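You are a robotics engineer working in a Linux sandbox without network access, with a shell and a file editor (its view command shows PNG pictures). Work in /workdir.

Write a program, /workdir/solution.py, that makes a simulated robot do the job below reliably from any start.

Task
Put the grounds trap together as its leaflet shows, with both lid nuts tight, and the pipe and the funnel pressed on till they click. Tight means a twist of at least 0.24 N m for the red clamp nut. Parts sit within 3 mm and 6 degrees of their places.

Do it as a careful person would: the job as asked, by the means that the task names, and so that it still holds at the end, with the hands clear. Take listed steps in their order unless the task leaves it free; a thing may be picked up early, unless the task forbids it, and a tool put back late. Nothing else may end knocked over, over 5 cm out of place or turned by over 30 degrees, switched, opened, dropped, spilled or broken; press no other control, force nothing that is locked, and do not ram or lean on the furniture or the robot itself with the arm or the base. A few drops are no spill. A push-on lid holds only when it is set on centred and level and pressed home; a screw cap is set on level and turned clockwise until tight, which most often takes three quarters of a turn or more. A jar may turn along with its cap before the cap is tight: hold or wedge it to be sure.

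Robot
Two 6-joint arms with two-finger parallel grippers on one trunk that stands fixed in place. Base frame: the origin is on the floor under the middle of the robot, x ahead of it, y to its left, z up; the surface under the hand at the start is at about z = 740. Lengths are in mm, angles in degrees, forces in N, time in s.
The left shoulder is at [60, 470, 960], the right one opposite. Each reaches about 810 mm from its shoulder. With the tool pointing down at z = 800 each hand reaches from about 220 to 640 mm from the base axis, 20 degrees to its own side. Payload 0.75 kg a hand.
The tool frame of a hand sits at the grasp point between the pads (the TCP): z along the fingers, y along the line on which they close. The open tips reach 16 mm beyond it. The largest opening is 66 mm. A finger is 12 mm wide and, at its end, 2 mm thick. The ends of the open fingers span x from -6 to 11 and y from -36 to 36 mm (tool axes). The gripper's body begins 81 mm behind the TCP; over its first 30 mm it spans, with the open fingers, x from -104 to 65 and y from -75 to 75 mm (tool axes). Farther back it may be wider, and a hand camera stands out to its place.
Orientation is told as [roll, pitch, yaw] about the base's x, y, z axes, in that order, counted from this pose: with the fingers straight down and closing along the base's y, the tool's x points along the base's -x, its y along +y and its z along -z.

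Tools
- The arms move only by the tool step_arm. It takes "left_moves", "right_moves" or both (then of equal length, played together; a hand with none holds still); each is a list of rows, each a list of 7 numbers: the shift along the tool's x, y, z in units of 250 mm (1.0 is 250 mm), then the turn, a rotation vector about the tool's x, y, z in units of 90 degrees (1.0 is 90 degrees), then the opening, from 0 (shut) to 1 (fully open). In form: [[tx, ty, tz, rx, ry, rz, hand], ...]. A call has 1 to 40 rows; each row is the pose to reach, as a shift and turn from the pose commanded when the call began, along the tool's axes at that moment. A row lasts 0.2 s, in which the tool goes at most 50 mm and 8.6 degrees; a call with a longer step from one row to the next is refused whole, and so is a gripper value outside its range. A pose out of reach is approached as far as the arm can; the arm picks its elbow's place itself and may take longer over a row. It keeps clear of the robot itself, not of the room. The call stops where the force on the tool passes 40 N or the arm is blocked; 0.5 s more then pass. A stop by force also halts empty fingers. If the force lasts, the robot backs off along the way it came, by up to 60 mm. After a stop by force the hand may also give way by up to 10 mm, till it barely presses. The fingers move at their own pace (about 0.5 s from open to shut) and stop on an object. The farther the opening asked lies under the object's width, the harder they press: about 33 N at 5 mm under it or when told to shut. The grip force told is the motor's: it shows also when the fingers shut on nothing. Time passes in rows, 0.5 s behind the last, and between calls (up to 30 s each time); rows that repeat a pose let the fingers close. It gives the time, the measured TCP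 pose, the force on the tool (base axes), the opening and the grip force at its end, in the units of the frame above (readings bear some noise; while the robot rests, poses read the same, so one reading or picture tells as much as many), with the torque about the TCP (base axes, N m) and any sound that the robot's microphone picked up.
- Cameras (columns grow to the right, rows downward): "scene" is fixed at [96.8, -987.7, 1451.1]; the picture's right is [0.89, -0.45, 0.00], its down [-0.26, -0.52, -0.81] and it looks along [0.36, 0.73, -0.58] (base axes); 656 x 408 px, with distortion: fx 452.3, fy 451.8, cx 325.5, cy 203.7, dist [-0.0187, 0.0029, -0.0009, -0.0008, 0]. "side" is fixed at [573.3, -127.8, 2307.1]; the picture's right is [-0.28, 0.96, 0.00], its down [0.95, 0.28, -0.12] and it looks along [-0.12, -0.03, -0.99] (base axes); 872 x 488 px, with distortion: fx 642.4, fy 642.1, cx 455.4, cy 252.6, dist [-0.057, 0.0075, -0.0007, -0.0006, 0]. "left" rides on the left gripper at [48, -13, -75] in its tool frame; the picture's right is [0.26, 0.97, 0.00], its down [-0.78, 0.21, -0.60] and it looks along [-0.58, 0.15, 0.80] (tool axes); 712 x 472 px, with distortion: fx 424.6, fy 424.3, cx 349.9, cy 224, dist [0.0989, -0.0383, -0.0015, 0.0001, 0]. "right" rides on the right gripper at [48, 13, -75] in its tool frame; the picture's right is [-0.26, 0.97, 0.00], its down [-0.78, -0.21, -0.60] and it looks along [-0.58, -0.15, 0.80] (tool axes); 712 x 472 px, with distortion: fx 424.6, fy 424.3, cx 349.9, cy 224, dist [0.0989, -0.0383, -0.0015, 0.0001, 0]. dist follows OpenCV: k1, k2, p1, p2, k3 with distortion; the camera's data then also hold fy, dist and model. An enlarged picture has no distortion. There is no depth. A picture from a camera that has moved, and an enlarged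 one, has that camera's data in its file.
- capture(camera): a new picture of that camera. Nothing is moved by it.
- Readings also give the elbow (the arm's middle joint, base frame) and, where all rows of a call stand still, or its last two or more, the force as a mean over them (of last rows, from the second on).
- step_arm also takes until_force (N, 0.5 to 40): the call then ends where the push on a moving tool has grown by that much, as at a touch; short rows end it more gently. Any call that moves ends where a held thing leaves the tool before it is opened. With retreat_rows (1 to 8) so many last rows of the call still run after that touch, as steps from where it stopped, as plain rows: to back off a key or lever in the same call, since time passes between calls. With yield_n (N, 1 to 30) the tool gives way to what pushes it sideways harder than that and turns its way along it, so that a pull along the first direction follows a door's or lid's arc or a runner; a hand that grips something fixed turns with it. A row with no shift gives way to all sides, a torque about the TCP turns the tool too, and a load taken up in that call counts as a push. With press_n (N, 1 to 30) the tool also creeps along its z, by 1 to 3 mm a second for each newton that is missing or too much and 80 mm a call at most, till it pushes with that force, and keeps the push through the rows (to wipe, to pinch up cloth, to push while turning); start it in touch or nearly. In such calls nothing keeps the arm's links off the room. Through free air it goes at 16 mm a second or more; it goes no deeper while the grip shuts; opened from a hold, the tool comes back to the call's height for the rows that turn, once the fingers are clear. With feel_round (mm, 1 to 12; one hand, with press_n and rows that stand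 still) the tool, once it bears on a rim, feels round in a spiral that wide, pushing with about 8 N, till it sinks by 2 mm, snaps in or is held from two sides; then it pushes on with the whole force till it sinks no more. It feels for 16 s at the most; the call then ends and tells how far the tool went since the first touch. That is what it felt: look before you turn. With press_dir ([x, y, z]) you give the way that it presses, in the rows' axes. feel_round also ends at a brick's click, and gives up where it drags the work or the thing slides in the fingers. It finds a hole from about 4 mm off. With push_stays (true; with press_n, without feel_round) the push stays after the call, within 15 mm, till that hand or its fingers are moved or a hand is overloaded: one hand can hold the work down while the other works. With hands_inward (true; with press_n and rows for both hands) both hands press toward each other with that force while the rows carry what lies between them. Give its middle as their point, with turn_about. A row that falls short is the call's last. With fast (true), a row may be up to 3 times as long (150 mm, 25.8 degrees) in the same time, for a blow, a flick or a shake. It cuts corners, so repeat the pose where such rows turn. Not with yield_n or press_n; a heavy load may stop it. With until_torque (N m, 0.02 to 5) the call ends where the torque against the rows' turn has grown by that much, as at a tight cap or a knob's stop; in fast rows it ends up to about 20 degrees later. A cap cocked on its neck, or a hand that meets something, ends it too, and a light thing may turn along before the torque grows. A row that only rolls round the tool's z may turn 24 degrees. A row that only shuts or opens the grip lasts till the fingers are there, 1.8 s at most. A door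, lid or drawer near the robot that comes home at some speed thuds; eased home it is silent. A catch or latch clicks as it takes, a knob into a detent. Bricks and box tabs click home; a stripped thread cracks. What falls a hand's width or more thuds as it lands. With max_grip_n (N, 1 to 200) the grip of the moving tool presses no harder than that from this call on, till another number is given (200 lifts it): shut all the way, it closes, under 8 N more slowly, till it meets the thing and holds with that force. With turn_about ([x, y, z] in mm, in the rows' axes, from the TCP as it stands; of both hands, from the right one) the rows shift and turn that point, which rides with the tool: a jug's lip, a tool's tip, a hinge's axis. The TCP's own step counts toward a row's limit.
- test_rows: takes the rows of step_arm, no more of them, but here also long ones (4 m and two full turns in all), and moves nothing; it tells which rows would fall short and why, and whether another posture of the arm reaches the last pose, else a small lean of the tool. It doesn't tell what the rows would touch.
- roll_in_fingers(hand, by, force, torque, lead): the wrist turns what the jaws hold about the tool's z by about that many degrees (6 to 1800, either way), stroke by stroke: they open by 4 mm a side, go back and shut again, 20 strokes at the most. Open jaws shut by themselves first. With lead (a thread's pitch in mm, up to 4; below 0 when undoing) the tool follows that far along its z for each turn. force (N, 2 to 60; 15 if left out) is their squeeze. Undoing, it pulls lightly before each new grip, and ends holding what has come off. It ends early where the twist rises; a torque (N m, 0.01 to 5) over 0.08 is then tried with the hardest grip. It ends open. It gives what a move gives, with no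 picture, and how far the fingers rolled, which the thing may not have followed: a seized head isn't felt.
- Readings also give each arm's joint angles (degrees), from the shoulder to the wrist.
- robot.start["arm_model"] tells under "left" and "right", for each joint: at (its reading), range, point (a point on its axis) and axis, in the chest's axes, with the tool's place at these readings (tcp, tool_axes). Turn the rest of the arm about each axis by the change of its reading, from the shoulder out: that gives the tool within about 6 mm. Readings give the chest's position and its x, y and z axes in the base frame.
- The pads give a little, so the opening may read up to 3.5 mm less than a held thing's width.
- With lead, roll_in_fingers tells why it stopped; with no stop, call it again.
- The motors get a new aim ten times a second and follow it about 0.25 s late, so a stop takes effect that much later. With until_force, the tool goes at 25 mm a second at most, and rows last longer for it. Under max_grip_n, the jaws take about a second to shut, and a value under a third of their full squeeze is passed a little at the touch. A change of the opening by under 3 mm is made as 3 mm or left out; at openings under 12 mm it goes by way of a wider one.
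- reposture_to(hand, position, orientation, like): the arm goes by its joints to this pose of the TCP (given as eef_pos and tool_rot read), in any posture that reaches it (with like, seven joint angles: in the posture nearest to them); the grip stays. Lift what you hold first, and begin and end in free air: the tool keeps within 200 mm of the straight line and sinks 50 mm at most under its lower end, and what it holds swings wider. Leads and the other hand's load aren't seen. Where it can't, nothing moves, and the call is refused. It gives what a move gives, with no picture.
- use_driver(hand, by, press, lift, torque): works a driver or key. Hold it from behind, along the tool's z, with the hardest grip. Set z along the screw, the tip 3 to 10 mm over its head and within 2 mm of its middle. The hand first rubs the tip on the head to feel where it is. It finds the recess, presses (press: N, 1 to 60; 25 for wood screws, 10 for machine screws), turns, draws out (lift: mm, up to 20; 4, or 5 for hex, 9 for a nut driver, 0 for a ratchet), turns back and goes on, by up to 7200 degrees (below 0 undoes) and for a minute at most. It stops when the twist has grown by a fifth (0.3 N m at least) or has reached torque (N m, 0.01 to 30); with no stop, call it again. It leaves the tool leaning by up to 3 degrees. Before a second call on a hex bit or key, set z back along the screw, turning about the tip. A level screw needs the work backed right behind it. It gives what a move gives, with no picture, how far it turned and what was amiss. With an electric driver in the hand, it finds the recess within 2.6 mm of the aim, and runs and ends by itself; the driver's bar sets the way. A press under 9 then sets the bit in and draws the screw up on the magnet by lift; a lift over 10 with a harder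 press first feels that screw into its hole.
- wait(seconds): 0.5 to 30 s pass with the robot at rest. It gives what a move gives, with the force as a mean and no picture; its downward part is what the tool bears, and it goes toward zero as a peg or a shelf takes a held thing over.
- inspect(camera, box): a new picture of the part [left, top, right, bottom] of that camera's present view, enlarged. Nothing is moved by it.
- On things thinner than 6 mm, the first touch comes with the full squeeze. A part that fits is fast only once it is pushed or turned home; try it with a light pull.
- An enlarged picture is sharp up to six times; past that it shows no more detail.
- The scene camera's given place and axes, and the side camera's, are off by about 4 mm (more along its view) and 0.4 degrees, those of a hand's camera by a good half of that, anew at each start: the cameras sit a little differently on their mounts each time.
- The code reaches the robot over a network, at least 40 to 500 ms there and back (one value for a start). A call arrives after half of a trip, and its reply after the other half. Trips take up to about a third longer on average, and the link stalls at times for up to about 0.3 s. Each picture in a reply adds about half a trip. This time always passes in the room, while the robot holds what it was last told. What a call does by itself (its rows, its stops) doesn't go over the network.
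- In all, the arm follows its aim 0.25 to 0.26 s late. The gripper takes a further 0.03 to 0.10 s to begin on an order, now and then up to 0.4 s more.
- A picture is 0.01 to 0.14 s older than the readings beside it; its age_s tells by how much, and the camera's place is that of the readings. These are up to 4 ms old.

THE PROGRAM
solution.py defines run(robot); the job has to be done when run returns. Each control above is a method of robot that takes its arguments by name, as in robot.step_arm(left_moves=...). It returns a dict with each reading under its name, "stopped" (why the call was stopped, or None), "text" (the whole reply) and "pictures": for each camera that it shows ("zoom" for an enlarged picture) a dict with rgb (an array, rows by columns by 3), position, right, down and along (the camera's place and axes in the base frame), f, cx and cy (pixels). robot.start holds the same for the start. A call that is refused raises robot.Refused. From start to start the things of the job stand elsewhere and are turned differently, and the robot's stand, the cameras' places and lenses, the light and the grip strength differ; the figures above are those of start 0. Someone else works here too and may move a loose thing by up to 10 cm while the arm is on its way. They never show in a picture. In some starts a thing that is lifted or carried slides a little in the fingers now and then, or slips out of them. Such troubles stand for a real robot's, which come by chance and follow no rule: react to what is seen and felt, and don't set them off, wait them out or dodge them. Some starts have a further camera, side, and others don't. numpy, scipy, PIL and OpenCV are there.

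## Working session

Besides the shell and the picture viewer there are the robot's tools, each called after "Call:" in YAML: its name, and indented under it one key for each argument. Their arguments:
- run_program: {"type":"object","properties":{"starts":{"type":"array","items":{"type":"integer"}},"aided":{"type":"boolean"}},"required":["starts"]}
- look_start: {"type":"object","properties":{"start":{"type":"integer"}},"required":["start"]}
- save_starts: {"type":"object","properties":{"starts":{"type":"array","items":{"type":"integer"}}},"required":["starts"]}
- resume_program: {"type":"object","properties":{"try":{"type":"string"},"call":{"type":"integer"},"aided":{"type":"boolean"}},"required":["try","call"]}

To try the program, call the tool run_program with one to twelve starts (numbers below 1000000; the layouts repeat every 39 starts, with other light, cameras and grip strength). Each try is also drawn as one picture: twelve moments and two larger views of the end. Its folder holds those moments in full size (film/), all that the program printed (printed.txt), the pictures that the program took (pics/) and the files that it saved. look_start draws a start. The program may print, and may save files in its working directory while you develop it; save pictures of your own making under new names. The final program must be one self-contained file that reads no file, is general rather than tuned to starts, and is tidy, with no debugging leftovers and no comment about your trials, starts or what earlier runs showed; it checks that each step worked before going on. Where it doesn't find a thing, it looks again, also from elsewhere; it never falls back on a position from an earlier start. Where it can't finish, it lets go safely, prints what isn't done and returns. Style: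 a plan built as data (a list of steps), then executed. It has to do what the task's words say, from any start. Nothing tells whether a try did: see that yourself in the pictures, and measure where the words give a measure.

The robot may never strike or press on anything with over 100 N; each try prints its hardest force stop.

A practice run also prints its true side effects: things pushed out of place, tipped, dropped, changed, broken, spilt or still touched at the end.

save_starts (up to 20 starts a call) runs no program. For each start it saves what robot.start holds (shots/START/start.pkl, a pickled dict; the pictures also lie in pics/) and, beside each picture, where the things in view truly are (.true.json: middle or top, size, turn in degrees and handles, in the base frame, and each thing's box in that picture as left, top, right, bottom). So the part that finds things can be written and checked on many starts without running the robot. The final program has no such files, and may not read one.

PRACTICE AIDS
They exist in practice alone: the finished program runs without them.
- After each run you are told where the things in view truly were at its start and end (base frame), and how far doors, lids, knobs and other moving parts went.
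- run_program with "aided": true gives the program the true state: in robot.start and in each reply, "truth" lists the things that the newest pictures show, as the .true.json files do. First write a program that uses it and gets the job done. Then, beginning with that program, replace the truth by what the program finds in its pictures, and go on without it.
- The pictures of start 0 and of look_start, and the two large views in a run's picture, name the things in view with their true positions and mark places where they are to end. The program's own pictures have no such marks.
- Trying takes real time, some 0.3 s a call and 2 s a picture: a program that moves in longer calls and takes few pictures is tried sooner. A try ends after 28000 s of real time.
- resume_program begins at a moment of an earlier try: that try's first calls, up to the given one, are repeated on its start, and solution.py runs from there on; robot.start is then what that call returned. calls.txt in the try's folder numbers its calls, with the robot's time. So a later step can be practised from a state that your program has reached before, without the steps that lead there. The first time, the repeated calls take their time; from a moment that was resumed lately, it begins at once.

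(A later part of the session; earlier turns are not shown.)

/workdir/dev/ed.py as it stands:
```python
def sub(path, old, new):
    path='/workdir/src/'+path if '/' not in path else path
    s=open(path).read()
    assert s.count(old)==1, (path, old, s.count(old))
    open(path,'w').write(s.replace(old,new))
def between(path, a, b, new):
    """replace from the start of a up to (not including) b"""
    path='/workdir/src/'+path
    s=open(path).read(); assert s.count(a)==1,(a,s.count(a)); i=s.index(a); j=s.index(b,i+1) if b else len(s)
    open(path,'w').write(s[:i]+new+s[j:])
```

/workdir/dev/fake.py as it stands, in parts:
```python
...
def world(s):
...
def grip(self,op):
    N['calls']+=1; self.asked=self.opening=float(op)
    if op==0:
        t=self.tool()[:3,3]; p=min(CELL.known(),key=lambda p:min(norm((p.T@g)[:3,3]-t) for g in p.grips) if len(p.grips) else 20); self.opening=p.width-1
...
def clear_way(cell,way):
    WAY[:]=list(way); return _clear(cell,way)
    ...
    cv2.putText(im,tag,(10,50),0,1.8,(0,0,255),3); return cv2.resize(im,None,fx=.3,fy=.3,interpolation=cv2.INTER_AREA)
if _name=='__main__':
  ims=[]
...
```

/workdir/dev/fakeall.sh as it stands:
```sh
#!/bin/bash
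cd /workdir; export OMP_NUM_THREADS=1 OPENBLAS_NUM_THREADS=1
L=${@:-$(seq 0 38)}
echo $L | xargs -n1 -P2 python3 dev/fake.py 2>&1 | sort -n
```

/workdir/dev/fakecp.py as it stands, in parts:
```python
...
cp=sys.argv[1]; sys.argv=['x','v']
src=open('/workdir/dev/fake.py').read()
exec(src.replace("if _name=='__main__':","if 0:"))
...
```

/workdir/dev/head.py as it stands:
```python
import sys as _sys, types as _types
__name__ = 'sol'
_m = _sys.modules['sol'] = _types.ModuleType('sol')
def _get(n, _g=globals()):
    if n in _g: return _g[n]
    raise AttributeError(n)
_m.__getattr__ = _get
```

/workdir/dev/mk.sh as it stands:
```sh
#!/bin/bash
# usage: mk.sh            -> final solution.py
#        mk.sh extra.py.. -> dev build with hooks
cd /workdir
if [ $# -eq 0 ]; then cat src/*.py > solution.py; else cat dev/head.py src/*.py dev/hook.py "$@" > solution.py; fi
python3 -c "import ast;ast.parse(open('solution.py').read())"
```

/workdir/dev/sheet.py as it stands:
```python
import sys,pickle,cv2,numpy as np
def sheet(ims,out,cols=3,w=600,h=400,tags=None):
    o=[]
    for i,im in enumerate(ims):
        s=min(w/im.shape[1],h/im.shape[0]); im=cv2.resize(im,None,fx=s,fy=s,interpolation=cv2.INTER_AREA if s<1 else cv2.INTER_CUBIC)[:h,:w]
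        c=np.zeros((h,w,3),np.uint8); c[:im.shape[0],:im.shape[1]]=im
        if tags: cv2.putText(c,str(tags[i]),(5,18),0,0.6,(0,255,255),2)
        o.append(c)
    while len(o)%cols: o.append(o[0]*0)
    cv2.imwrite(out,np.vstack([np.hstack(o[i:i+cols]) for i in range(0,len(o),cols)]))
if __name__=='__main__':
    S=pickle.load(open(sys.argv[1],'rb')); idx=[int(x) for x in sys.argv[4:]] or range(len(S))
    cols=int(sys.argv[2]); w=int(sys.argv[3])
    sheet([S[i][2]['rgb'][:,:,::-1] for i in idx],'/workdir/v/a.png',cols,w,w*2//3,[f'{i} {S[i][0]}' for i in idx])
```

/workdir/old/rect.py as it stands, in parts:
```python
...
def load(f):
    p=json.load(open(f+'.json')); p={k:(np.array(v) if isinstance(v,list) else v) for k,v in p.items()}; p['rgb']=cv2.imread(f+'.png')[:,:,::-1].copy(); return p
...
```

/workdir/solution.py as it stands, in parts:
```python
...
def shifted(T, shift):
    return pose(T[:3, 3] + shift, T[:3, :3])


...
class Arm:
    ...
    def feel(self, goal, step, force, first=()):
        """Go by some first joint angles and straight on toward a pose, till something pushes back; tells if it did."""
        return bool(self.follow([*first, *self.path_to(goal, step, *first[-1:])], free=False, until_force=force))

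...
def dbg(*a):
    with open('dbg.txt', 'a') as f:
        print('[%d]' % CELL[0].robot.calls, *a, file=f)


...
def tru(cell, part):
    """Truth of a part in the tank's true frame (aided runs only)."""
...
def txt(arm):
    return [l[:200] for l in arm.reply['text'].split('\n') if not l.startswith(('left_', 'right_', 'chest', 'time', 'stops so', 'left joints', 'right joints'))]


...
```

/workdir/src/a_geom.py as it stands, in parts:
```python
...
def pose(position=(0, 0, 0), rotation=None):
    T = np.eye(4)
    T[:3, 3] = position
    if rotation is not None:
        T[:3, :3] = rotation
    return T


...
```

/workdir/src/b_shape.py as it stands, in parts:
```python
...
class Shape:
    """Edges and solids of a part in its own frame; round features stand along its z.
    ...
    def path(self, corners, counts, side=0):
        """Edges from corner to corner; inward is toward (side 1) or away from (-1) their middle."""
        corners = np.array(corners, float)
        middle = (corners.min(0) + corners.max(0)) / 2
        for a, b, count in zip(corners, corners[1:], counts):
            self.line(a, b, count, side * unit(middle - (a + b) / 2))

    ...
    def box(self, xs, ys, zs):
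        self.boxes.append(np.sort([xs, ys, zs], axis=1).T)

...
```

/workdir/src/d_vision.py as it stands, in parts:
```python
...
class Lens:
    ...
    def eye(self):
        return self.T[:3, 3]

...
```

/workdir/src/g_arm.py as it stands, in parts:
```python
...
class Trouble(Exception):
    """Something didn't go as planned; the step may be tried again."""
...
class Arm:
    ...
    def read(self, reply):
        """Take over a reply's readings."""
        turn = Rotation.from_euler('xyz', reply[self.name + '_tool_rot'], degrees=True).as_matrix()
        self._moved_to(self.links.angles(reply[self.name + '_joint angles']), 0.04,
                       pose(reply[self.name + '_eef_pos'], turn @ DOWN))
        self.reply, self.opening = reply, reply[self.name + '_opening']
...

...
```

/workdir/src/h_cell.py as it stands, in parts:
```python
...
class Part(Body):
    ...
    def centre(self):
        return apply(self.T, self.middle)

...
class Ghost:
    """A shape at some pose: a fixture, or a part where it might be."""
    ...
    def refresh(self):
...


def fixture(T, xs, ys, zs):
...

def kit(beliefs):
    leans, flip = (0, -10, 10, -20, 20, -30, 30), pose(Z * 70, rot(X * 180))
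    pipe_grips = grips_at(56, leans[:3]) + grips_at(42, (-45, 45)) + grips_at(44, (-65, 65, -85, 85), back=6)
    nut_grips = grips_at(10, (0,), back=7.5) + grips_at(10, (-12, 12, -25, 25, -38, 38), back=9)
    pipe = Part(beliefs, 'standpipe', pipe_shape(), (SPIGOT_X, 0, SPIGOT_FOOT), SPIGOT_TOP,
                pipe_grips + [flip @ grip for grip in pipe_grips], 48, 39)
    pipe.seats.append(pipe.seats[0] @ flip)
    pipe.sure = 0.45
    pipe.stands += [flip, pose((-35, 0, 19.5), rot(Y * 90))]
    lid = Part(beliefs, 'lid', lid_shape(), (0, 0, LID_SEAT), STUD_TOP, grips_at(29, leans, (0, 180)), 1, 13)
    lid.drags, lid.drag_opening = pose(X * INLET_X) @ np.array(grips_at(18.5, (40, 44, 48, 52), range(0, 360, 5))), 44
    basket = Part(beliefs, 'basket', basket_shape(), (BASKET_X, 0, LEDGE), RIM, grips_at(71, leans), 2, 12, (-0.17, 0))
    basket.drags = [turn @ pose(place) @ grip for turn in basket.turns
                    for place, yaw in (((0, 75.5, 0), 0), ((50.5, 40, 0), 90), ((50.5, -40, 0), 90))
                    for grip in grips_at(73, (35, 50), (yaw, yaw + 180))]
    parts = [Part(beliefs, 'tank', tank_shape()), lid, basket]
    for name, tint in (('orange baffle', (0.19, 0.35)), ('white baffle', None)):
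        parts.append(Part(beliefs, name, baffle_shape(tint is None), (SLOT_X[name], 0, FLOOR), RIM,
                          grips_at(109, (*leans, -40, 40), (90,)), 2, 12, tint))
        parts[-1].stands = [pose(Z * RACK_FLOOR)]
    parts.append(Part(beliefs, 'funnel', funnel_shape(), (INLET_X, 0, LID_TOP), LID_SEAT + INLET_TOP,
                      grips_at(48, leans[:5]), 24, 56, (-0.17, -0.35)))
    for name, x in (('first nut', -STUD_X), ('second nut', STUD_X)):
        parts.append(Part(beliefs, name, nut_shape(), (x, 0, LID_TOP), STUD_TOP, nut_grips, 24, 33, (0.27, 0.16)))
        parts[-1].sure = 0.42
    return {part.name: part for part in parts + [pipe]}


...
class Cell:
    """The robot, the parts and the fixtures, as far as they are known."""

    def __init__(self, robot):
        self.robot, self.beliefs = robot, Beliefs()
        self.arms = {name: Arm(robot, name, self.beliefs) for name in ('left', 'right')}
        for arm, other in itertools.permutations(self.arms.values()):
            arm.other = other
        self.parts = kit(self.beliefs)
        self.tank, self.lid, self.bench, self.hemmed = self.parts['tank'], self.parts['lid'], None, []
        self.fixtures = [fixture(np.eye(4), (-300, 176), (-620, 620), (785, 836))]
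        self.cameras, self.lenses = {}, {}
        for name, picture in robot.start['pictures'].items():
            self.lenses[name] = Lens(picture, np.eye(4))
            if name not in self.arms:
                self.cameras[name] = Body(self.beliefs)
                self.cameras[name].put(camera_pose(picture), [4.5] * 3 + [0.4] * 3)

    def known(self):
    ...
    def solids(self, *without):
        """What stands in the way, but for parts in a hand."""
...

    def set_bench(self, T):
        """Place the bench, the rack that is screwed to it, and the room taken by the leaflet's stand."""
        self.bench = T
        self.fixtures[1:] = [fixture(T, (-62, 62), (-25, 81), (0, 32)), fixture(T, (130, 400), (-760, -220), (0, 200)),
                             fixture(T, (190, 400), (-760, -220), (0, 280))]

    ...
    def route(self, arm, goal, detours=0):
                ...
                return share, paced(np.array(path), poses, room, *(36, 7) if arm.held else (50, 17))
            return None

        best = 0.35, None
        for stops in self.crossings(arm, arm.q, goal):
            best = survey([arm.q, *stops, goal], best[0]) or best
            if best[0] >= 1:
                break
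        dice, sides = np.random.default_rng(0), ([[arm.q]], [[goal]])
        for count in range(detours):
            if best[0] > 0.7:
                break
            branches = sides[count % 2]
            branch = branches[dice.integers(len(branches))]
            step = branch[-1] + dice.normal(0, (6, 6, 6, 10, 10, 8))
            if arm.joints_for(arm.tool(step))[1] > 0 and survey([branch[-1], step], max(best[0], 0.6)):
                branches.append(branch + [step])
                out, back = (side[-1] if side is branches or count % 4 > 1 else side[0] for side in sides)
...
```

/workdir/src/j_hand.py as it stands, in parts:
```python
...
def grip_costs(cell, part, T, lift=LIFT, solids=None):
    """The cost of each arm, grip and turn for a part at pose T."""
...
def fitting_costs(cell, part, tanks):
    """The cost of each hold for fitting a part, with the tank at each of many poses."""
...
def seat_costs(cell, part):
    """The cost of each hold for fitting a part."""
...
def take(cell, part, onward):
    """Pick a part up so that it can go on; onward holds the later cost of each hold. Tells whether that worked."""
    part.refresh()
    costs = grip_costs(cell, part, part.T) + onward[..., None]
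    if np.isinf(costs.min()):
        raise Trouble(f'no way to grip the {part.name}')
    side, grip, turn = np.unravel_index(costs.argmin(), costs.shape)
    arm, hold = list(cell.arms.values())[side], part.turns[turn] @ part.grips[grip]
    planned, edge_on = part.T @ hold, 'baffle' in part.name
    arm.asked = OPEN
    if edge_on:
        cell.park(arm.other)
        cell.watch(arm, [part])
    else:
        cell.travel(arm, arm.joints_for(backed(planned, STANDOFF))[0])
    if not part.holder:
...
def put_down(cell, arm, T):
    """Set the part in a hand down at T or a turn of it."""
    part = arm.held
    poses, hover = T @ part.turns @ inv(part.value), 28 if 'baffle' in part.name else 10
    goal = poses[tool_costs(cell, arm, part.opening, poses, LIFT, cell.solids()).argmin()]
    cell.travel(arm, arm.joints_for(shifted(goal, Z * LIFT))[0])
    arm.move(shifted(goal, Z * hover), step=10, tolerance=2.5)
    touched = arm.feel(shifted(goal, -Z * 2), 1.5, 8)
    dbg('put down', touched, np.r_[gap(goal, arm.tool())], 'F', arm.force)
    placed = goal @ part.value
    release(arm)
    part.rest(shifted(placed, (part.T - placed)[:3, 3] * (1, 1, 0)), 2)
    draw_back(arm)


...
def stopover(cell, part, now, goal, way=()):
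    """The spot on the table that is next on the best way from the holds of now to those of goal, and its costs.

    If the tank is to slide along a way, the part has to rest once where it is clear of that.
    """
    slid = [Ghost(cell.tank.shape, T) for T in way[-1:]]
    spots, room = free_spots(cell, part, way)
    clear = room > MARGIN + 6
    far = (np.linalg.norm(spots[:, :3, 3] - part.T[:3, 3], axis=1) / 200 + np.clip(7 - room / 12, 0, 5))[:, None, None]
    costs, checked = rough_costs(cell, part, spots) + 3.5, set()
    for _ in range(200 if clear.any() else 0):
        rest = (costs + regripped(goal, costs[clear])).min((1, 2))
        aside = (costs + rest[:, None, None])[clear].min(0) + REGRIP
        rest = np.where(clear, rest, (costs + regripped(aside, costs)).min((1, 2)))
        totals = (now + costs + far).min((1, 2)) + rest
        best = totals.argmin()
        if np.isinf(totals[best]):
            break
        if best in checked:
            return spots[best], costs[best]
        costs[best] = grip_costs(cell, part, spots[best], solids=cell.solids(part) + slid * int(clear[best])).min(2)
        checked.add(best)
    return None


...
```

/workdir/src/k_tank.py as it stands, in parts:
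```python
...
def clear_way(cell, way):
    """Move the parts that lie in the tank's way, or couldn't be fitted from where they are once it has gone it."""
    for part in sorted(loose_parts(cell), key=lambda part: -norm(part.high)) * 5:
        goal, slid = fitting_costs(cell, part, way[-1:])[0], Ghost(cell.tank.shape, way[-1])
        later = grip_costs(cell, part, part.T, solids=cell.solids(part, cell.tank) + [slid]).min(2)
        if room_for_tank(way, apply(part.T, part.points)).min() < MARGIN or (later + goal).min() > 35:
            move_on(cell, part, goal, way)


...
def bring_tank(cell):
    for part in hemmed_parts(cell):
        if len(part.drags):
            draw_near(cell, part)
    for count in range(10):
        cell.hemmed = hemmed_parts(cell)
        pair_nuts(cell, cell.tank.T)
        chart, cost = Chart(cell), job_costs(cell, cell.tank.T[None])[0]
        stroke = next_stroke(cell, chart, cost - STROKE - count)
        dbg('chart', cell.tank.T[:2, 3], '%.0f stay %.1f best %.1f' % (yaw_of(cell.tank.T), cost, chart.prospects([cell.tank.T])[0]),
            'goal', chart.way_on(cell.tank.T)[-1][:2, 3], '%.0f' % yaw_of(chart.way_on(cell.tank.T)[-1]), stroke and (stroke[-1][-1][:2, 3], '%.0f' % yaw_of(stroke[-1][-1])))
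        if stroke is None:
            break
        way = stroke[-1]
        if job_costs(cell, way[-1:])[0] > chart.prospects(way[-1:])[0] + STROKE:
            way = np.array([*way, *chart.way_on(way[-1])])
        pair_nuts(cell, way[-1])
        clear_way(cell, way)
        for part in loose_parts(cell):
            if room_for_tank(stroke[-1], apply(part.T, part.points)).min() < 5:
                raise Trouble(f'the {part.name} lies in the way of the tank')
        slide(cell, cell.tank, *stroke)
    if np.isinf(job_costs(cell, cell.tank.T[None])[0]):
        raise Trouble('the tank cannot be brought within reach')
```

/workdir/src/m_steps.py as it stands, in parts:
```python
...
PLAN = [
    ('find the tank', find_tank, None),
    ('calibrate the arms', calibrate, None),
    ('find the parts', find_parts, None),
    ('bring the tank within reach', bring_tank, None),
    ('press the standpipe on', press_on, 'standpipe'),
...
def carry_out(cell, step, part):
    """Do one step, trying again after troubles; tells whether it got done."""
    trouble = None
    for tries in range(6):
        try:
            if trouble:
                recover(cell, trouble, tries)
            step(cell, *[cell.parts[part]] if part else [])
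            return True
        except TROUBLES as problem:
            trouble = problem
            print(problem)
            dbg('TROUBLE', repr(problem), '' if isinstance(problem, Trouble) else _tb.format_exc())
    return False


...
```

```bash
cd /workdir; cat > /tmp/r4.py <<'E'
exec(open('/workdir/dev/lib.py').read())
log,_=pickle.load(open('/workdir/runs/036_start94/log.pkl','rb'))
for n,name,kw,r in log:
    if 450<=n<=457:
        print(n,name,[(k,len(v) if 'moves' in k else v) for k,v in kw.items()],r['left_eef_pos'],r['left_joint angles'],[l[:300] for l in r['text'].split('\n') if 'reach' in l])
        if n==454: print((np.array(kw['left_moves'])*([250]*3+[90]*3+[66])).round(0)[-8:])
E
timeout 100 python3 /tmp/r4.py; SEED=11 timeout 280 python3 dev/fake.py 34 v 2>&1 | cut -c1-200 | grep -v -e 'lined up' -e lowered -e confirm | tail -32
```

```text
  File "/workdir/src/m_steps.py", line 293, in screw_on
    arm = seat_part(cell, part, catches)
  File "/workdir/src/m_steps.py", line 162, in seat_part
    arm = holder_of(cell, part) or fetch(cell, part)
                                   ~~~~~^^^^^^^^^^^^
  File "/workdir/src/j_hand.py", line 256, in fetch
    raise Trouble(f'the {part.name} cannot be brought into a good grip')
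sol.Trouble: the first nut cannot be brought into a good grip
bring the tank within reach 0s
    chart [404.   121.09] -89 stay 110.1 best 44.6 goal [385.  87.] -100 (array([328.22,  70.5 ]), '-114')
    stopover standpipe [238.58 339.25 759.5 ] (array([540. , 515. , 759.5]), array([0., 1., 0.]))
    grasp standpipe left 17 23 miss [ 0. -0.  0. -0. -0.  0.] open 38 cost 8.0
    put down False [ 0.  0. -2.  0. -0.  0.] F [0.1 0.7 0. ]
    stopover second nut [253.68  28.43 747.7 ] (array([ 400. , -340. ,  747.7]), array([0., 0., 1.]))
    grasp second nut right 0 0 miss [ 0.  0.  0.  0. -0. -0.] open 32 cost 8.1
    put down False [ 0.  0. -2.  0. -0.  0.] F [ 0.4  1.1 -0.6]
    slid tank right [139. -42. 112.] [ 7.78 -7.78  0.  ] 28 miss [ 0.  0.  0.  0. -0. -0.] F [ 0.4  1.1 -0.6] -1.0
    chart [328.22  70.5 ] -114 stay 40.0 best 40.1 goal [325.  67.] -110 None
press the standpipe on 30s
    grasp standpipe left 3 24 miss [ 0.  0.  0.  0. -0. -0.] open 38 cost 18.3
    pushed in grip True 
    pressed True 
slide the white baffle in 33s
    grasp white baffle left 0 0 miss [ 0. -0.  0. -0. -0.  0.] open 11 cost 4.0
slide the orange baffle in 35s
    grasp orange baffle left 0 0 miss [ 0. -0.  0. -0. -0.  0.] open 11 cost 6.9
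set the basket in 37s
    grasp basket left 0 0 miss [ 0.  0.  0.  0. -0.  0.] open 11 cost 2.8
put the lid on 38s
    grasp lid right 8 0 miss [ 0.  0.  0.  0. -0.  0.] open 12 cost 9.6
tighten the first nut 40s
34 FAIL tighten the first nut: the first nut cannot be brought into a good grip rows 1021 calls 101 pics 37 takes 7 (clear 2) slides 1 arms 37 watch cpu 42 [328.  70.] -114 basket maxcost 18Traceback (most recent call last):
  File "/tmp/r4.py", line 5, in <module>
    print(n,name,[(k,len(v) if 'moves' in k else v) for k,v in kw.items()],r['left_eef_pos'],r['left_joint angles'],[l[:300] for l in r['text'].split('\n') if 'reach' in l])
                                                                           ~^^^^^^^^^^^^^^^^
KeyError: 'left_eef_pos'
```

View /workdir/v/plan34.png

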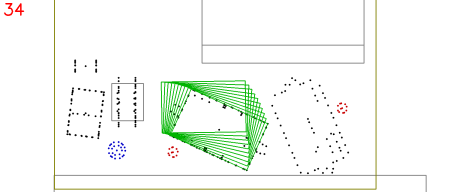

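```bash
cd /workdir && sed -i "s/r\['left_eef_pos'\],r\['left_joint angles'\]/r.get('left_eef_pos'),r.get('left_joint angles')/" /tmp/r4.py && timeout 100 python3 /tmp/r4.py; cat > /tmp/r3.py <<'E'
import sys
sys.argv=['x']
src=open('/workdir/dev/fake.py').read()
exec(src.replace("if _name=='__main__':","if 0:"))
CELL=cell=world(34)
def rep():
    for n in ('first nut','second nut'):
        p=cell.parts[n]; p.refresh()
        print(n,p.centre(),p.seats[0][0,3],'grip',grip_costs(cell,p,p.T).min(2).round(0).tolist(),'seat',seat_costs(cell,p)[:,0])
try:
  for row in PLAN[3:]:
    globals()[row[1].__name__](cell,*[cell.parts[row[2]]] if row[2] else [])
    if row[2] in (None,'basket','lid'): print(row[0]); rep()
except Trouble as e: print(e); rep()
E
SEED=11 timeout 200 python3 /tmp/r3.py 2>&1 | tail -22 | cut -c1-220
```

```text
450 inspect [('camera', 'right'), ('box', [133, 0, 458, 214])] None None []
451 step_arm [('left_moves', 15), ('fast', True)] [265.4, 449.5, 854.0] [8.3, -13.7, 0.0, 148.7, -4.0, 43.0, 153.3] []
452 capture [('camera', 'left')] None None []
453 step_arm [('left_moves', 5)] [261.3, 446.7, 821.5] [9.0, -7.0, 0.0, 151.4, -4.4, 34.1, 154.4] []
454 step_arm [('left_moves', 8)] [260.7, 446.4, 796.7] [8.9, -0.8, 0.0, 152.7, -5.1, 26.6, 154.8] ["left hand out of reach, approached as far as the arm can: row 5 (row 5: the arm would meet the robot's body; short by 9.0 mm and 0.0 degrees)"]
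[[-4.  3. 10. -1. -1. -0. 66.]
 [-5.  4. 17. -1. -1.  0. 66.]
 [-5.  4. 23. -1. -1.  0. 66.]
 [-5.  5. 29. -1. -1.  0. 66.]
 [-5.  5. 35. -1. -1.  1. 66.]
 [-5.  5. 35. -1. -1.  1. 66.]
 [-5.  5. 35. -1. -1.  1. 66.]
 [ 0.  3. 32. -0.  0.  0. 66.]]
455 step_arm [('left_moves', 11)] [257.2, 450.1, 859.4] [9.0, -15.6, 0.0, 149.0, -4.5, 45.8, 153.8] []
456 reposture_to [('hand', 'left'), ('position', [259.7540672564281, 449.7849677032698, 861.9678012853286]), ('orientation', [-3.5751988299651596, -0.2174148739471439, 141.74933255127]), ('like', [9.0, -15.6, 0.0, 149.0, -4.5, 45.8, 153.8])] [257.5, 450.1, 859.6] [9.0, -15.6, 0.0, 148.9, -4.5, 45.8, 153.9] []
457 step_arm [('left_moves', 13), ('fast', True)] [260.8, 450.2, 852.7] [8.4, -13.7, 0.0, 149.1, -4.1, 43.6, 18.5] []
bring the tank within reach
first nut [253.39 223.83 747.7 ] -156.0 grip [[12.0, inf, inf, inf, inf, inf, inf], [inf, inf, inf, inf, inf, inf, inf]] seat [3.6 inf]
second nut [ 400.  -340.   747.7] 156.0 grip [[inf, inf, inf, inf, inf, inf, inf], [2.0, 3.0, 3.0, 6.0, 4.0, 9.0, 6.0]] seat [ inf 3.69]
set the basket in
first nut [253.39 223.83 747.7 ] -156.0 grip [[inf, inf, inf, inf, inf, inf, inf], [inf, inf, inf, inf, inf, inf, inf]] seat [3.6 inf]
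second nut [ 400.  -340.   747.7] 156.0 grip [[inf, inf, inf, inf, inf, inf, inf], [2.0, 3.0, 3.0, 6.0, 4.0, 9.0, 6.0]] seat [ inf 3.69]
put the lid on
first nut [253.39 223.83 747.7 ] -156.0 grip [[inf, inf, inf, inf, inf, inf, inf], [inf, inf, inf, inf, inf, inf, inf]] seat [6.36  inf]
second nut [ 400.  -340.   747.7] 156.0 grip [[inf, inf, inf, inf, inf, inf, inf], [2.0, 3.0, 2.0, 6.0, 4.0, 9.0, 5.0]] seat [ inf 6.45]
the first nut cannot be brought into a good grip
first nut [253.39 223.83 747.7 ] -156.0 grip [[inf, inf, inf, inf, inf, inf, inf], [inf, inf, inf, inf, inf, inf, inf]] seat [6.36  inf]
second nut [ 400.  -340.   747.7] 156.0 grip [[inf, inf, inf, inf, inf, inf, inf], [2.0, 3.0, 2.0, 6.0, 4.0, 9.0, 5.0]] seat [ inf 6.45]
```

```bash
cd /workdir && grep -l -i slip runs/*/dbg.txt runs/*/printed.txt 2>/dev/null; for f in $(grep -l -i slip runs/*/dbg.txt); do echo $f; grep -n -i -B6 -A6 slip $f | cut -c1-180 | grep -v '  try '| head -30; done; grep -h TROUBLE runs/0[23]*/dbg.txt | cut -c1-120 | sed 's/^\[[0-9]*\] //' | sort | uniq -c
```

```text
      1 TROUBLE Missing('the standpipe is not where it was') 
      4 TROUBLE Trouble('no clear way for the left arm') 
      1 TROUBLE Trouble('the basket sits 2.4 mm off its place') 
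      1 TROUBLE Trouble('the basket sits 2.6 mm off its place') 
      1 TROUBLE Trouble('the left arm was stopped: out of reach') 
      6 TROUBLE Trouble('the lid cannot be brought into a good grip') 
      2 TROUBLE Trouble('the standpipe did not click') 
      6 TROUBLE no place to set the standpipe down
      6 TROUBLE the first nut cannot be brought into a good grip
      1 TROUBLE the first nut is not where it was
      1 TROUBLE the left arm was stopped: it did not follow
      1 TROUBLE the lid does not go into its place
      1 TROUBLE the standpipe did not click
      1 TROUBLE the standpipe is not where it was
```

```bash
cd /workdir && cat > /tmp/e.py <<'E'
import sys; sys.path.insert(0,'dev')
from ed import *
sub('h_cell.py',"""        self.fixtures = [fixture(np.eye(4), (-300, 176), (-620, 620), (785, 836))]
""","""        self.fixtures, self.dice, self.whim = [Ghost(platform_shape(), pose())], np.random.default_rng(0), 0
""")
sub('h_cell.py',"""def kit(beliefs):
""",'''def platform_shape():
    """The robot's platform, which overhangs the bench, with the bases of both arms."""
    shape = Shape()
    shape.box((-300, 176), (-620, 620), (785, 836))
    for side in (-1, 1):
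        shape.box((-40, 160), (side * 390, side * 550), (836, 990))
    return shape


def kit(beliefs):
''')
sub('h_cell.py',"""    def set_bench(self, T):
""",'''    def trap_at(self, T):
        """The tank with its lid on, at some pose."""
        return [Ghost(part.shape, T @ part.seats[0]) for part in (self.tank, self.lid)]

    def set_bench(self, T):
''')
sub('h_cell.py',"""        dice, sides = np.random.default_rng(0), ([[arm.q]], [[goal]])
""","""        dice, sides = self.dice, ([[arm.q]], [[goal]])
""")
sub('j_hand.py',"""    slid = [Ghost(cell.tank.shape, T) for T in way[-1:]]
""","""    slid = cell.trap_at(way[-1]) if len(way) else []
""")
sub('j_hand.py',"""    side, grip, turn = np.unravel_index(costs.argmin(), costs.shape)
""","""    side, grip, turn = np.unravel_index((costs + cell.whim * cell.dice.random(costs.shape)).argmin(), costs.shape)
""")
sub('k_tank.py',"""        goal, slid = fitting_costs(cell, part, way[-1:])[0], Ghost(cell.tank.shape, way[-1])
        later = grip_costs(cell, part, part.T, solids=cell.solids(part, cell.tank) + [slid]).min(2)
""","""        goal, trap = fitting_costs(cell, part, way[-1:])[0], cell.trap_at(way[-1])
        later = grip_costs(cell, part, part.T, solids=cell.solids(part, cell.tank) + trap).min(2)
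""")
sub('k_tank.py',"""        raise Trouble('the tank cannot be brought within reach')""","""        raise Trouble('the tank cannot be brought within reach')
    clear_way(cell, cell.tank.T[None])""")
sub('m_steps.py',"""        try:
            if trouble:
""","""        cell.whim = 3 * tries
        try:
            if trouble:
""")
sub('h_cell.py','''    """The robot, the parts and the fixtures, as far as they are known."""''','''    """The robot, the parts and the fixtures, as far as they are known; whim is how much chance sways a choice of grip."""''')
E
python3 /tmp/e.py; grep -n "dbg\|checkpoint\|tru(\|txt(\|_tb" src/*.py | cut -c1-110; sed -n 1,40p src/a_geom.py; cat dev/head.py; (SEED=11 OMP_NUM_THREADS=1 timeout 280 python3 dev/fake.py 34 2>&1 | cut -c1-200 &  OMP_NUM_THREADS=1 timeout 280 python3 dev/fake.py 6 2>&1 | cut -c1-200; wait)
```

```text
src/i_find.py:95:        dbg('  try', part.name, T[:2, 3], '%.0f' % yaw_of(T), 'match %.2f seen %.0f' % (match
src/j_hand.py:110:    dbg('grasp', part.name, arm.name, grip, turn, 'miss', np.r_[gap(grasp, arm.tool())], 'op
src/j_hand.py:146:    dbg('put down', touched, np.r_[gap(goal, arm.tool())], 'F', arm.force)
src/j_hand.py:222:    dbg('stopover', part.name, part.centre(), stop and (apply(stop[0], part.middle), stop[0]
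src/k_tank.py:145:    dbg('slid', part.name, arm.name, grip[:3, 3], force, len(way), 'miss', np.r_[gap(way[-1]
src/k_tank.py:180:        dbg('chart', cell.tank.T[:2, 3], '%.0f stay %.1f best %.1f' % (yaw_of(cell.tank.T), 
src/m_steps.py:90:        dbg('lined up', 'change %.1f' % change, 'miss', shift, turn, 'doubt', cell.beliefs.d
src/m_steps.py:109:    dbg('aimed', np.r_[gap(at(part.entry - 1), arm.tool(entered))])
src/m_steps.py:125:    dbg('lowered', part.name, np.r_[gap(at(0), arm.tool())], 'F', arm.force, tru(cell, part
src/m_steps.py:128:        dbg('felt', part.name, np.r_[gap(at(0), arm.tool())], 'F', arm.force, txt(arm), tru
src/m_steps.py:138:    dbg('nut seen', off)
src/m_steps.py:146:    dbg('lowered', part.name, np.r_[gap(at(0), arm.tool())], 'F', arm.force, tru(cell, part
src/m_steps.py:149:        dbg('felt', part.name, np.r_[gap(at(0), arm.tool())], 'F', arm.force, txt(arm), tru
src/m_steps.py:154:    dbg('first turn', '%.0f %.0f' % (start, arm.q[5]), arm.tool()[:3, 3] - at(0)[:3, 3], 'F
src/m_steps.py:163:    checkpoint(cell, 'holding ' + part.name)
src/m_steps.py:200:    dbg('confirm', part.name, inv(seat)[:3, :3] @ off, turn, tru(cell, part))
src/m_steps.py:225:    dbg('tips', np.r_[gap(goal, arm.tool())], arm.force, arm.opening)
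src/m_steps.py:227:    dbg('pushed', snapped, np.r_[gap(goal, arm.tool())], arm.force, arm.opening)
src/m_steps.py:236:    dbg('pushed in grip', snapped, tru(cell, part))
src/m_steps.py:241:    dbg('pressed', snapped, tru(cell, part))
src/m_steps.py:265:    dbg('straddle', shift, turn, np.r_[gap(goal, arm.tool())])
src/m_steps.py:278:        dbg('stroke', 't%.0f' % arm.reply['time'], '%.0f' % arm.q[5], arm.opening, 'F', arm
src/m_steps.py:296:        checkpoint(cell, 'nut on stud')
src/m_steps.py:380:            dbg('TROUBLE', repr(problem), '' if isinstance(problem, Trouble) else _tb.forma
import contextlib
import itertools
from functools import partial

import cv2
import numpy as np
from scipy.linalg import block_diag
from scipy.ndimage import map_coordinates
from scipy.spatial import ConvexHull
from scipy.spatial.transform import Rotation

# ----------------------------------------------------------------------------------------------
# Poses: 4 x 4 matrices, lengths in mm, angles in degrees
# ----------------------------------------------------------------------------------------------

X, Y, Z = np.eye(3)
DOWN = np.diag([-1.0, 1.0, -1.0])


def norm(v):
    return float(np.linalg.norm(v))


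def unit(v):
    return v / np.maximum(np.linalg.norm(v, axis=-1, keepdims=True), 1e-12)


def wrap(angle, period=360.0):
    return (angle + period / 2) % period - period / 2


def rot(vector):
    """Rotation matrix of a rotation vector in degrees."""
    return cv2.Rodrigues(np.radians(np.asarray(vector, float)))[0]


def rotvec(matrix):
    return Rotation.from_matrix(matrix[:3, :3]).as_rotvec(degrees=True)


import sys as _sys, types as _types
__name__ = 'sol'
_m = _sys.modules['sol'] = _types.ModuleType('sol')
def _get(n, _g=globals()):
    if n in _g: return _g[n]
    raise AttributeError(n)
_m.__getattr__ = _get
6 ok rows 1778 calls 176 pics 63 takes 11 (clear 3) slides 2 arms 27 park cpu 39 [346.  55.] -85  maxcost 15
34 ok rows 1736 calls 168 pics 61 takes 11 (clear 3) slides 1 arms 24 roll cpu 44 [328.  70.] -114 basket maxcost 18
```

```bash
cd /workdir && cat > /tmp/e.py <<'E'
import sys; sys.path.insert(0,'dev')
from ed import *
sub('j_hand.py',"    touched = arm.feel(shifted(goal, -Z * 2), 1.5, 8)\n    dbg('put down', touched, np","    arm.feel(shifted(goal, -Z * 2), 1.5, 8)\n    dbg('put down', arm.reply['stopped'] is not None, np")
E
python3 /tmp/e.py; cat > dev/strip.py <<'E'
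# src/*.py -> solution.py without the debugging statements
import ast,glob
s=''.join(open(f).read() for f in sorted(glob.glob('/workdir/src/*.py')))
drop=set()
for n in ast.walk(ast.parse(s)):
    if isinstance(n,ast.Expr) and isinstance(n.value,ast.Call) and getattr(n.value.func,'id','') in ('dbg','checkpoint'):
        drop|=set(range(n.lineno,n.end_lineno+1))
s=''.join(l for i,l in enumerate(s.splitlines(True),1) if i not in drop)
t=ast.parse(s)
for f in ast.walk(t):
    if isinstance(f,ast.FunctionDef):
        st={n.id for n in ast.walk(f) if isinstance(n,ast.Name) and isinstance(n.ctx,ast.Store)}|{a.arg for a in f.args.args}
        ld={n.id for n in ast.walk(f) if isinstance(n,ast.Name) and isinstance(n.ctx,ast.Load)}
        if st-ld-{'_','self'}: print('unused in',f.name,st-ld-{'_','self'})
import re
for n in ast.walk(t):
    if isinstance(n,(ast.FunctionDef,ast.ClassDef)) and not n.name.startswith('__') and len(re.findall(r'\b'+n.name+r'\b',s))<2: print('unused def',n.name)
for n in t.body:
    if isinstance(n,ast.Assign):
        for m in ast.walk(n.targets[0]):
            if isinstance(m,ast.Name) and len(re.findall(r'\b'+m.id+r'\b',s))<2: print('unused const',m.id)
for w in ('dbg','checkpoint','tru(','txt(','_tb','truth'):
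    if w in s: print('LEFT',w)
print('lines',s.count('\n'),'longest',max(map(len,s.splitlines())))
open('/workdir/solution.py','w').write(s)
E
sed -i 's#then cat src/\*.py > solution.py;#then python3 dev/strip.py;#' dev/mk.sh; dev/mk.sh; cp solution.py /tmp/final_preview.py; dev/mk.sh /dev/null; cp -r src old/src_2100; (nohup bash -c 'for s in 12 13 2; do SEED=$s dev/fakeall.sh > /tmp/fakeall_$s.txt 2>&1; done' > /dev/null 2>&1 &)
```

```text
unused in settles {'cell'}
unused def tilt_of
unused def swing
unused def run
unused def on_plane
lines 2588 longest 131
```

Call:
run_program:
  starts: [43,60,53,47]
  aided: true

```text
start 43: the program ran to its end; ended at 1191 s after 532 calls; force stops 0; side effects: none; picture: runs/037_start43/film.png
truly, at the start (base frame, mm): grounds trap tank middle [420.0, 141.0, 813.0], turned -95.0 degrees; white baffle middle [420.0, 347.0, 811.0], turned -90.0 degrees; orange baffle middle [420.0, 404.0, 811.0], turned -90.0 degrees; strainer basket middle [302.0, 507.0, 780.0], turned 2.0 degrees; trap lid middle [350.0, -282.0, 758.0], turned -109.0 degrees; white standpipe middle [238.0, 177.0, 759.0], turned -5.0 degrees; red clamp nut middle [207.0, 55.0, 748.0], turned -50.0 degrees; red clamp nut middle [269.0, 47.0, 748.0], turned -57.0 degrees; blue inlet funnel middle [232.0, 356.0, 765.0], turned 67.0 degrees; trap leaflet middle [680.0, -180.0, 873.0], turned -95.0 degrees
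truly, at the end (base frame, mm): grounds trap tank middle [285.0, 60.0, 813.0], turned -86.0 degrees; white baffle middle [284.0, 75.0, 806.0], turned -86.0 degrees; orange baffle middle [288.0, 10.0, 807.0], turned -86.0 degrees; strainer basket middle [281.0, 140.0, 820.0], turned 94.0 degrees; trap lid middle [284.0, 59.0, 888.0], turned -86.0 degrees; white standpipe middle [292.0, -39.0, 819.0], turned 86.0 degrees; red clamp nut middle [276.0, 216.0, 883.0], turned 137.0 degrees; red clamp nut middle [295.0, -96.0, 883.0], turned -152.0 degrees; blue inlet funnel middle [279.0, 144.0, 900.0], turned 26.0 degrees
truly, parts that move: brown mailer left lid wing turns from 90 (shut) to 0 (open) degrees: 0 at the start, 0 to 0 on the way, 0 at the end; brown mailer left inner wall turns from 90 (shut) to 0 (open) degrees: 0 at the start, 0 to 0 on the way, 0 at the end; brown mailer left back ear turns from 90 (shut) to 0 (open) degrees: 0 at the start, 0 to 0 on the way, 0 at the end; brown mailer left wall top turns from 90 (shut) to 0 (open) degrees: 0 at the start, 0 to 0 on the way, 0 at the end; brown mailer left outer wall turns from 90 (shut) to 0 (open) degrees: -0 at the start, -0 to -0 on the way, -0 at the end
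the standpipe did not click
The grounds trap is put together.

start 60: the program ran to its end; ended at 1362 s after 514 calls; force stops 0; side effects: none; picture: runs/037_start60/film.png
truly, at the start (base frame, mm): grounds trap tank middle [479.0, 196.0, 813.0], turned -89.0 degrees; white baffle middle [470.0, 397.0, 811.0], turned -90.0 degrees; orange baffle middle [470.0, 453.0, 811.0], turned -90.0 degrees; strainer basket middle [312.0, 564.0, 780.0], turned 89.0 degrees; trap lid middle [361.0, -233.0, 758.0], turned -105.0 degrees; white standpipe middle [320.0, 375.0, 759.0], turned -159.0 degrees; red clamp nut middle [274.0, 227.0, 748.0], turned 72.0 degrees; red clamp nut middle [207.0, 297.0, 748.0], turned 30.0 degrees; blue inlet funnel middle [322.0, 25.0, 765.0], turned -134.0 degrees; trap leaflet middle [731.0, -74.0, 873.0], turned -82.0 degrees
truly, at the end (base frame, mm): grounds trap tank middle [301.0, 147.0, 813.0], turned -103.0 degrees; white baffle middle [304.0, 162.0, 806.0], turned -103.0 degrees; orange baffle middle [289.0, 98.0, 807.0], turned -103.0 degrees; strainer basket middle [319.0, 227.0, 820.0], turned -103.0 degrees; trap lid middle [300.0, 148.0, 888.0], turned -103.0 degrees; white standpipe middle [279.0, 51.0, 819.0], turned -163.0 degrees; red clamp nut middle [335.0, 299.0, 883.0], turned 80.0 degrees; red clamp nut middle [267.0, -5.0, 883.0], turned -55.0 degrees; blue inlet funnel middle [319.0, 231.0, 900.0], turned -86.0 degrees
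truly, parts that move: brown mailer left lid wing turns from 90 (shut) to 0 (open) degrees: 0 at the start, 0 to 0 on the way, 0 at the end; brown mailer left back ear turns from 90 (shut) to 0 (open) degrees: 0 at the start, 0 to 0 on the way, 0 at the end; brown mailer left inner wall turns from 90 (shut) to 0 (open) degrees: 0 at the start, 0 to 0 on the way, 0 at the end; brown mailer left wall top turns from 90 (shut) to 0 (open) degrees: 0 at the start, 0 to 0 on the way, 0 at the end; brown mailer left outer wall turns from 90 (shut) to 0 (open) degrees: -0 at the start, -0 to -0 on the way, -0 at the end; brown mailer left front ear turns from 90 (shut) to 0 (open) degrees: -0 at the start, -0 to -0 on the way, -0 at the end
the first nut is not on its stud
the funnel did not click
the funnel did not click
The grounds trap is put together.

start 53: the program ran to its end; ended at 247 s after 77 calls; force stops 0; side effects: none; picture: runs/037_start53/film.png
truly, at the start (base frame, mm): grounds trap tank middle [579.0, 255.0, 813.0], turned 169.0 degrees; white baffle middle [470.0, 397.0, 811.0], turned -90.0 degrees; orange baffle middle [470.0, 454.0, 811.0], turned -90.0 degrees; strainer basket middle [531.0, 578.0, 780.0], turned -84.0 degrees; trap lid middle [396.0, -166.0, 758.0], turned 8.0 degrees; white standpipe middle [313.0, 470.0, 759.0], turned -147.0 degrees; red clamp nut middle [480.0, 84.0, 748.0], turned -153.0 degrees; red clamp nut middle [541.0, 3.0, 748.0], turned 26.0 degrees; blue inlet funnel middle [242.0, 119.0, 765.0], turned -118.0 degrees; trap leaflet middle [765.0, -111.0, 873.0], turned -90.0 degrees
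truly, at the end (base frame, mm): grounds trap tank middle [579.0, 255.0, 813.0], turned 169.0 degrees; white baffle middle [470.0, 397.0, 811.0], turned -90.0 degrees; orange baffle middle [470.0, 454.0, 811.0], turned -90.0 degrees; strainer basket middle [531.0, 578.0, 780.0], turned -84.0 degrees; trap lid middle [396.0, -166.0, 758.0], turned 8.0 degrees; white standpipe middle [313.0, 470.0, 759.0], turned -147.0 degrees; red clamp nut middle [480.0, 84.0, 748.0], turned -153.0 degrees; red clamp nut middle [541.0, 3.0, 748.0], turned 26.0 degrees; blue inlet funnel middle [242.0, 119.0, 765.0], turned -118.0 degrees
the tank is not where it was
the tank is not where it was
the tank is not where it was
the tank is not where it was
the tank is not where it was
the tank is not where it was
Not done: calibrate the arms; find the parts; bring the tank within reach; press the standpipe on; slide the white baffle in; slide the orange baffle in; set the basket in; put the lid on; tighten the first nut; tighten the second nut; press the funnel on; take the hands away

start 47: the program ran to its end; ended at 256 s after 73 calls; force stops 0; side effects: none; picture: runs/037_start47/film.png
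truly, at the start (base frame, mm): grounds trap tank middle [607.0, 292.0, 813.0], turned 174.0 degrees; white baffle middle [520.0, 447.0, 811.0], turned -90.0 degrees; orange baffle middle [520.0, 503.0, 811.0], turned -90.0 degrees; strainer basket middle [512.0, 615.0, 780.0], turned -101.0 degrees; trap lid middle [437.0, -149.0, 758.0], turned 87.0 degrees; white standpipe middle [238.0, 162.0, 759.0], turned -19.0 degrees; red clamp nut middle [289.0, -35.0, 748.0], turned 89.0 degrees; red clamp nut middle [352.0, 230.0, 748.0], turned -152.0 degrees; blue inlet funnel middle [317.0, 378.0, 765.0], turned 80.0 degrees; trap leaflet middle [670.0, -95.0, 873.0], turned -88.0 degrees
truly, at the end (base frame, mm): grounds trap tank middle [607.0, 292.0, 813.0], turned 174.0 degrees; white baffle middle [520.0, 447.0, 811.0], turned -90.0 degrees; orange baffle middle [520.0, 503.0, 811.0], turned -90.0 degrees; strainer basket middle [512.0, 615.0, 780.0], turned -101.0 degrees; trap lid middle [437.0, -149.0, 758.0], turned 87.0 degrees; white standpipe middle [238.0, 162.0, 759.0], turned -19.0 degrees; red clamp nut middle [289.0, -35.0, 748.0], turned 89.0 degrees; red clamp nut middle [352.0, 230.0, 748.0], turned -152.0 degrees; blue inlet funnel middle [317.0, 378.0, 765.0], turned 80.0 degrees
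the tank is not where it was
the tank is not where it was
the tank is not where it was
the tank is not where it was
the tank is not where it was
the tank is not where it was
Not done: calibrate the arms; find the parts; bring the tank within reach; press the standpipe on; slide the white baffle in; slide the orange baffle in; set the basket in; put the lid on; tighten the first nut; tighten the second nut; press the funnel on; take the hands away
```

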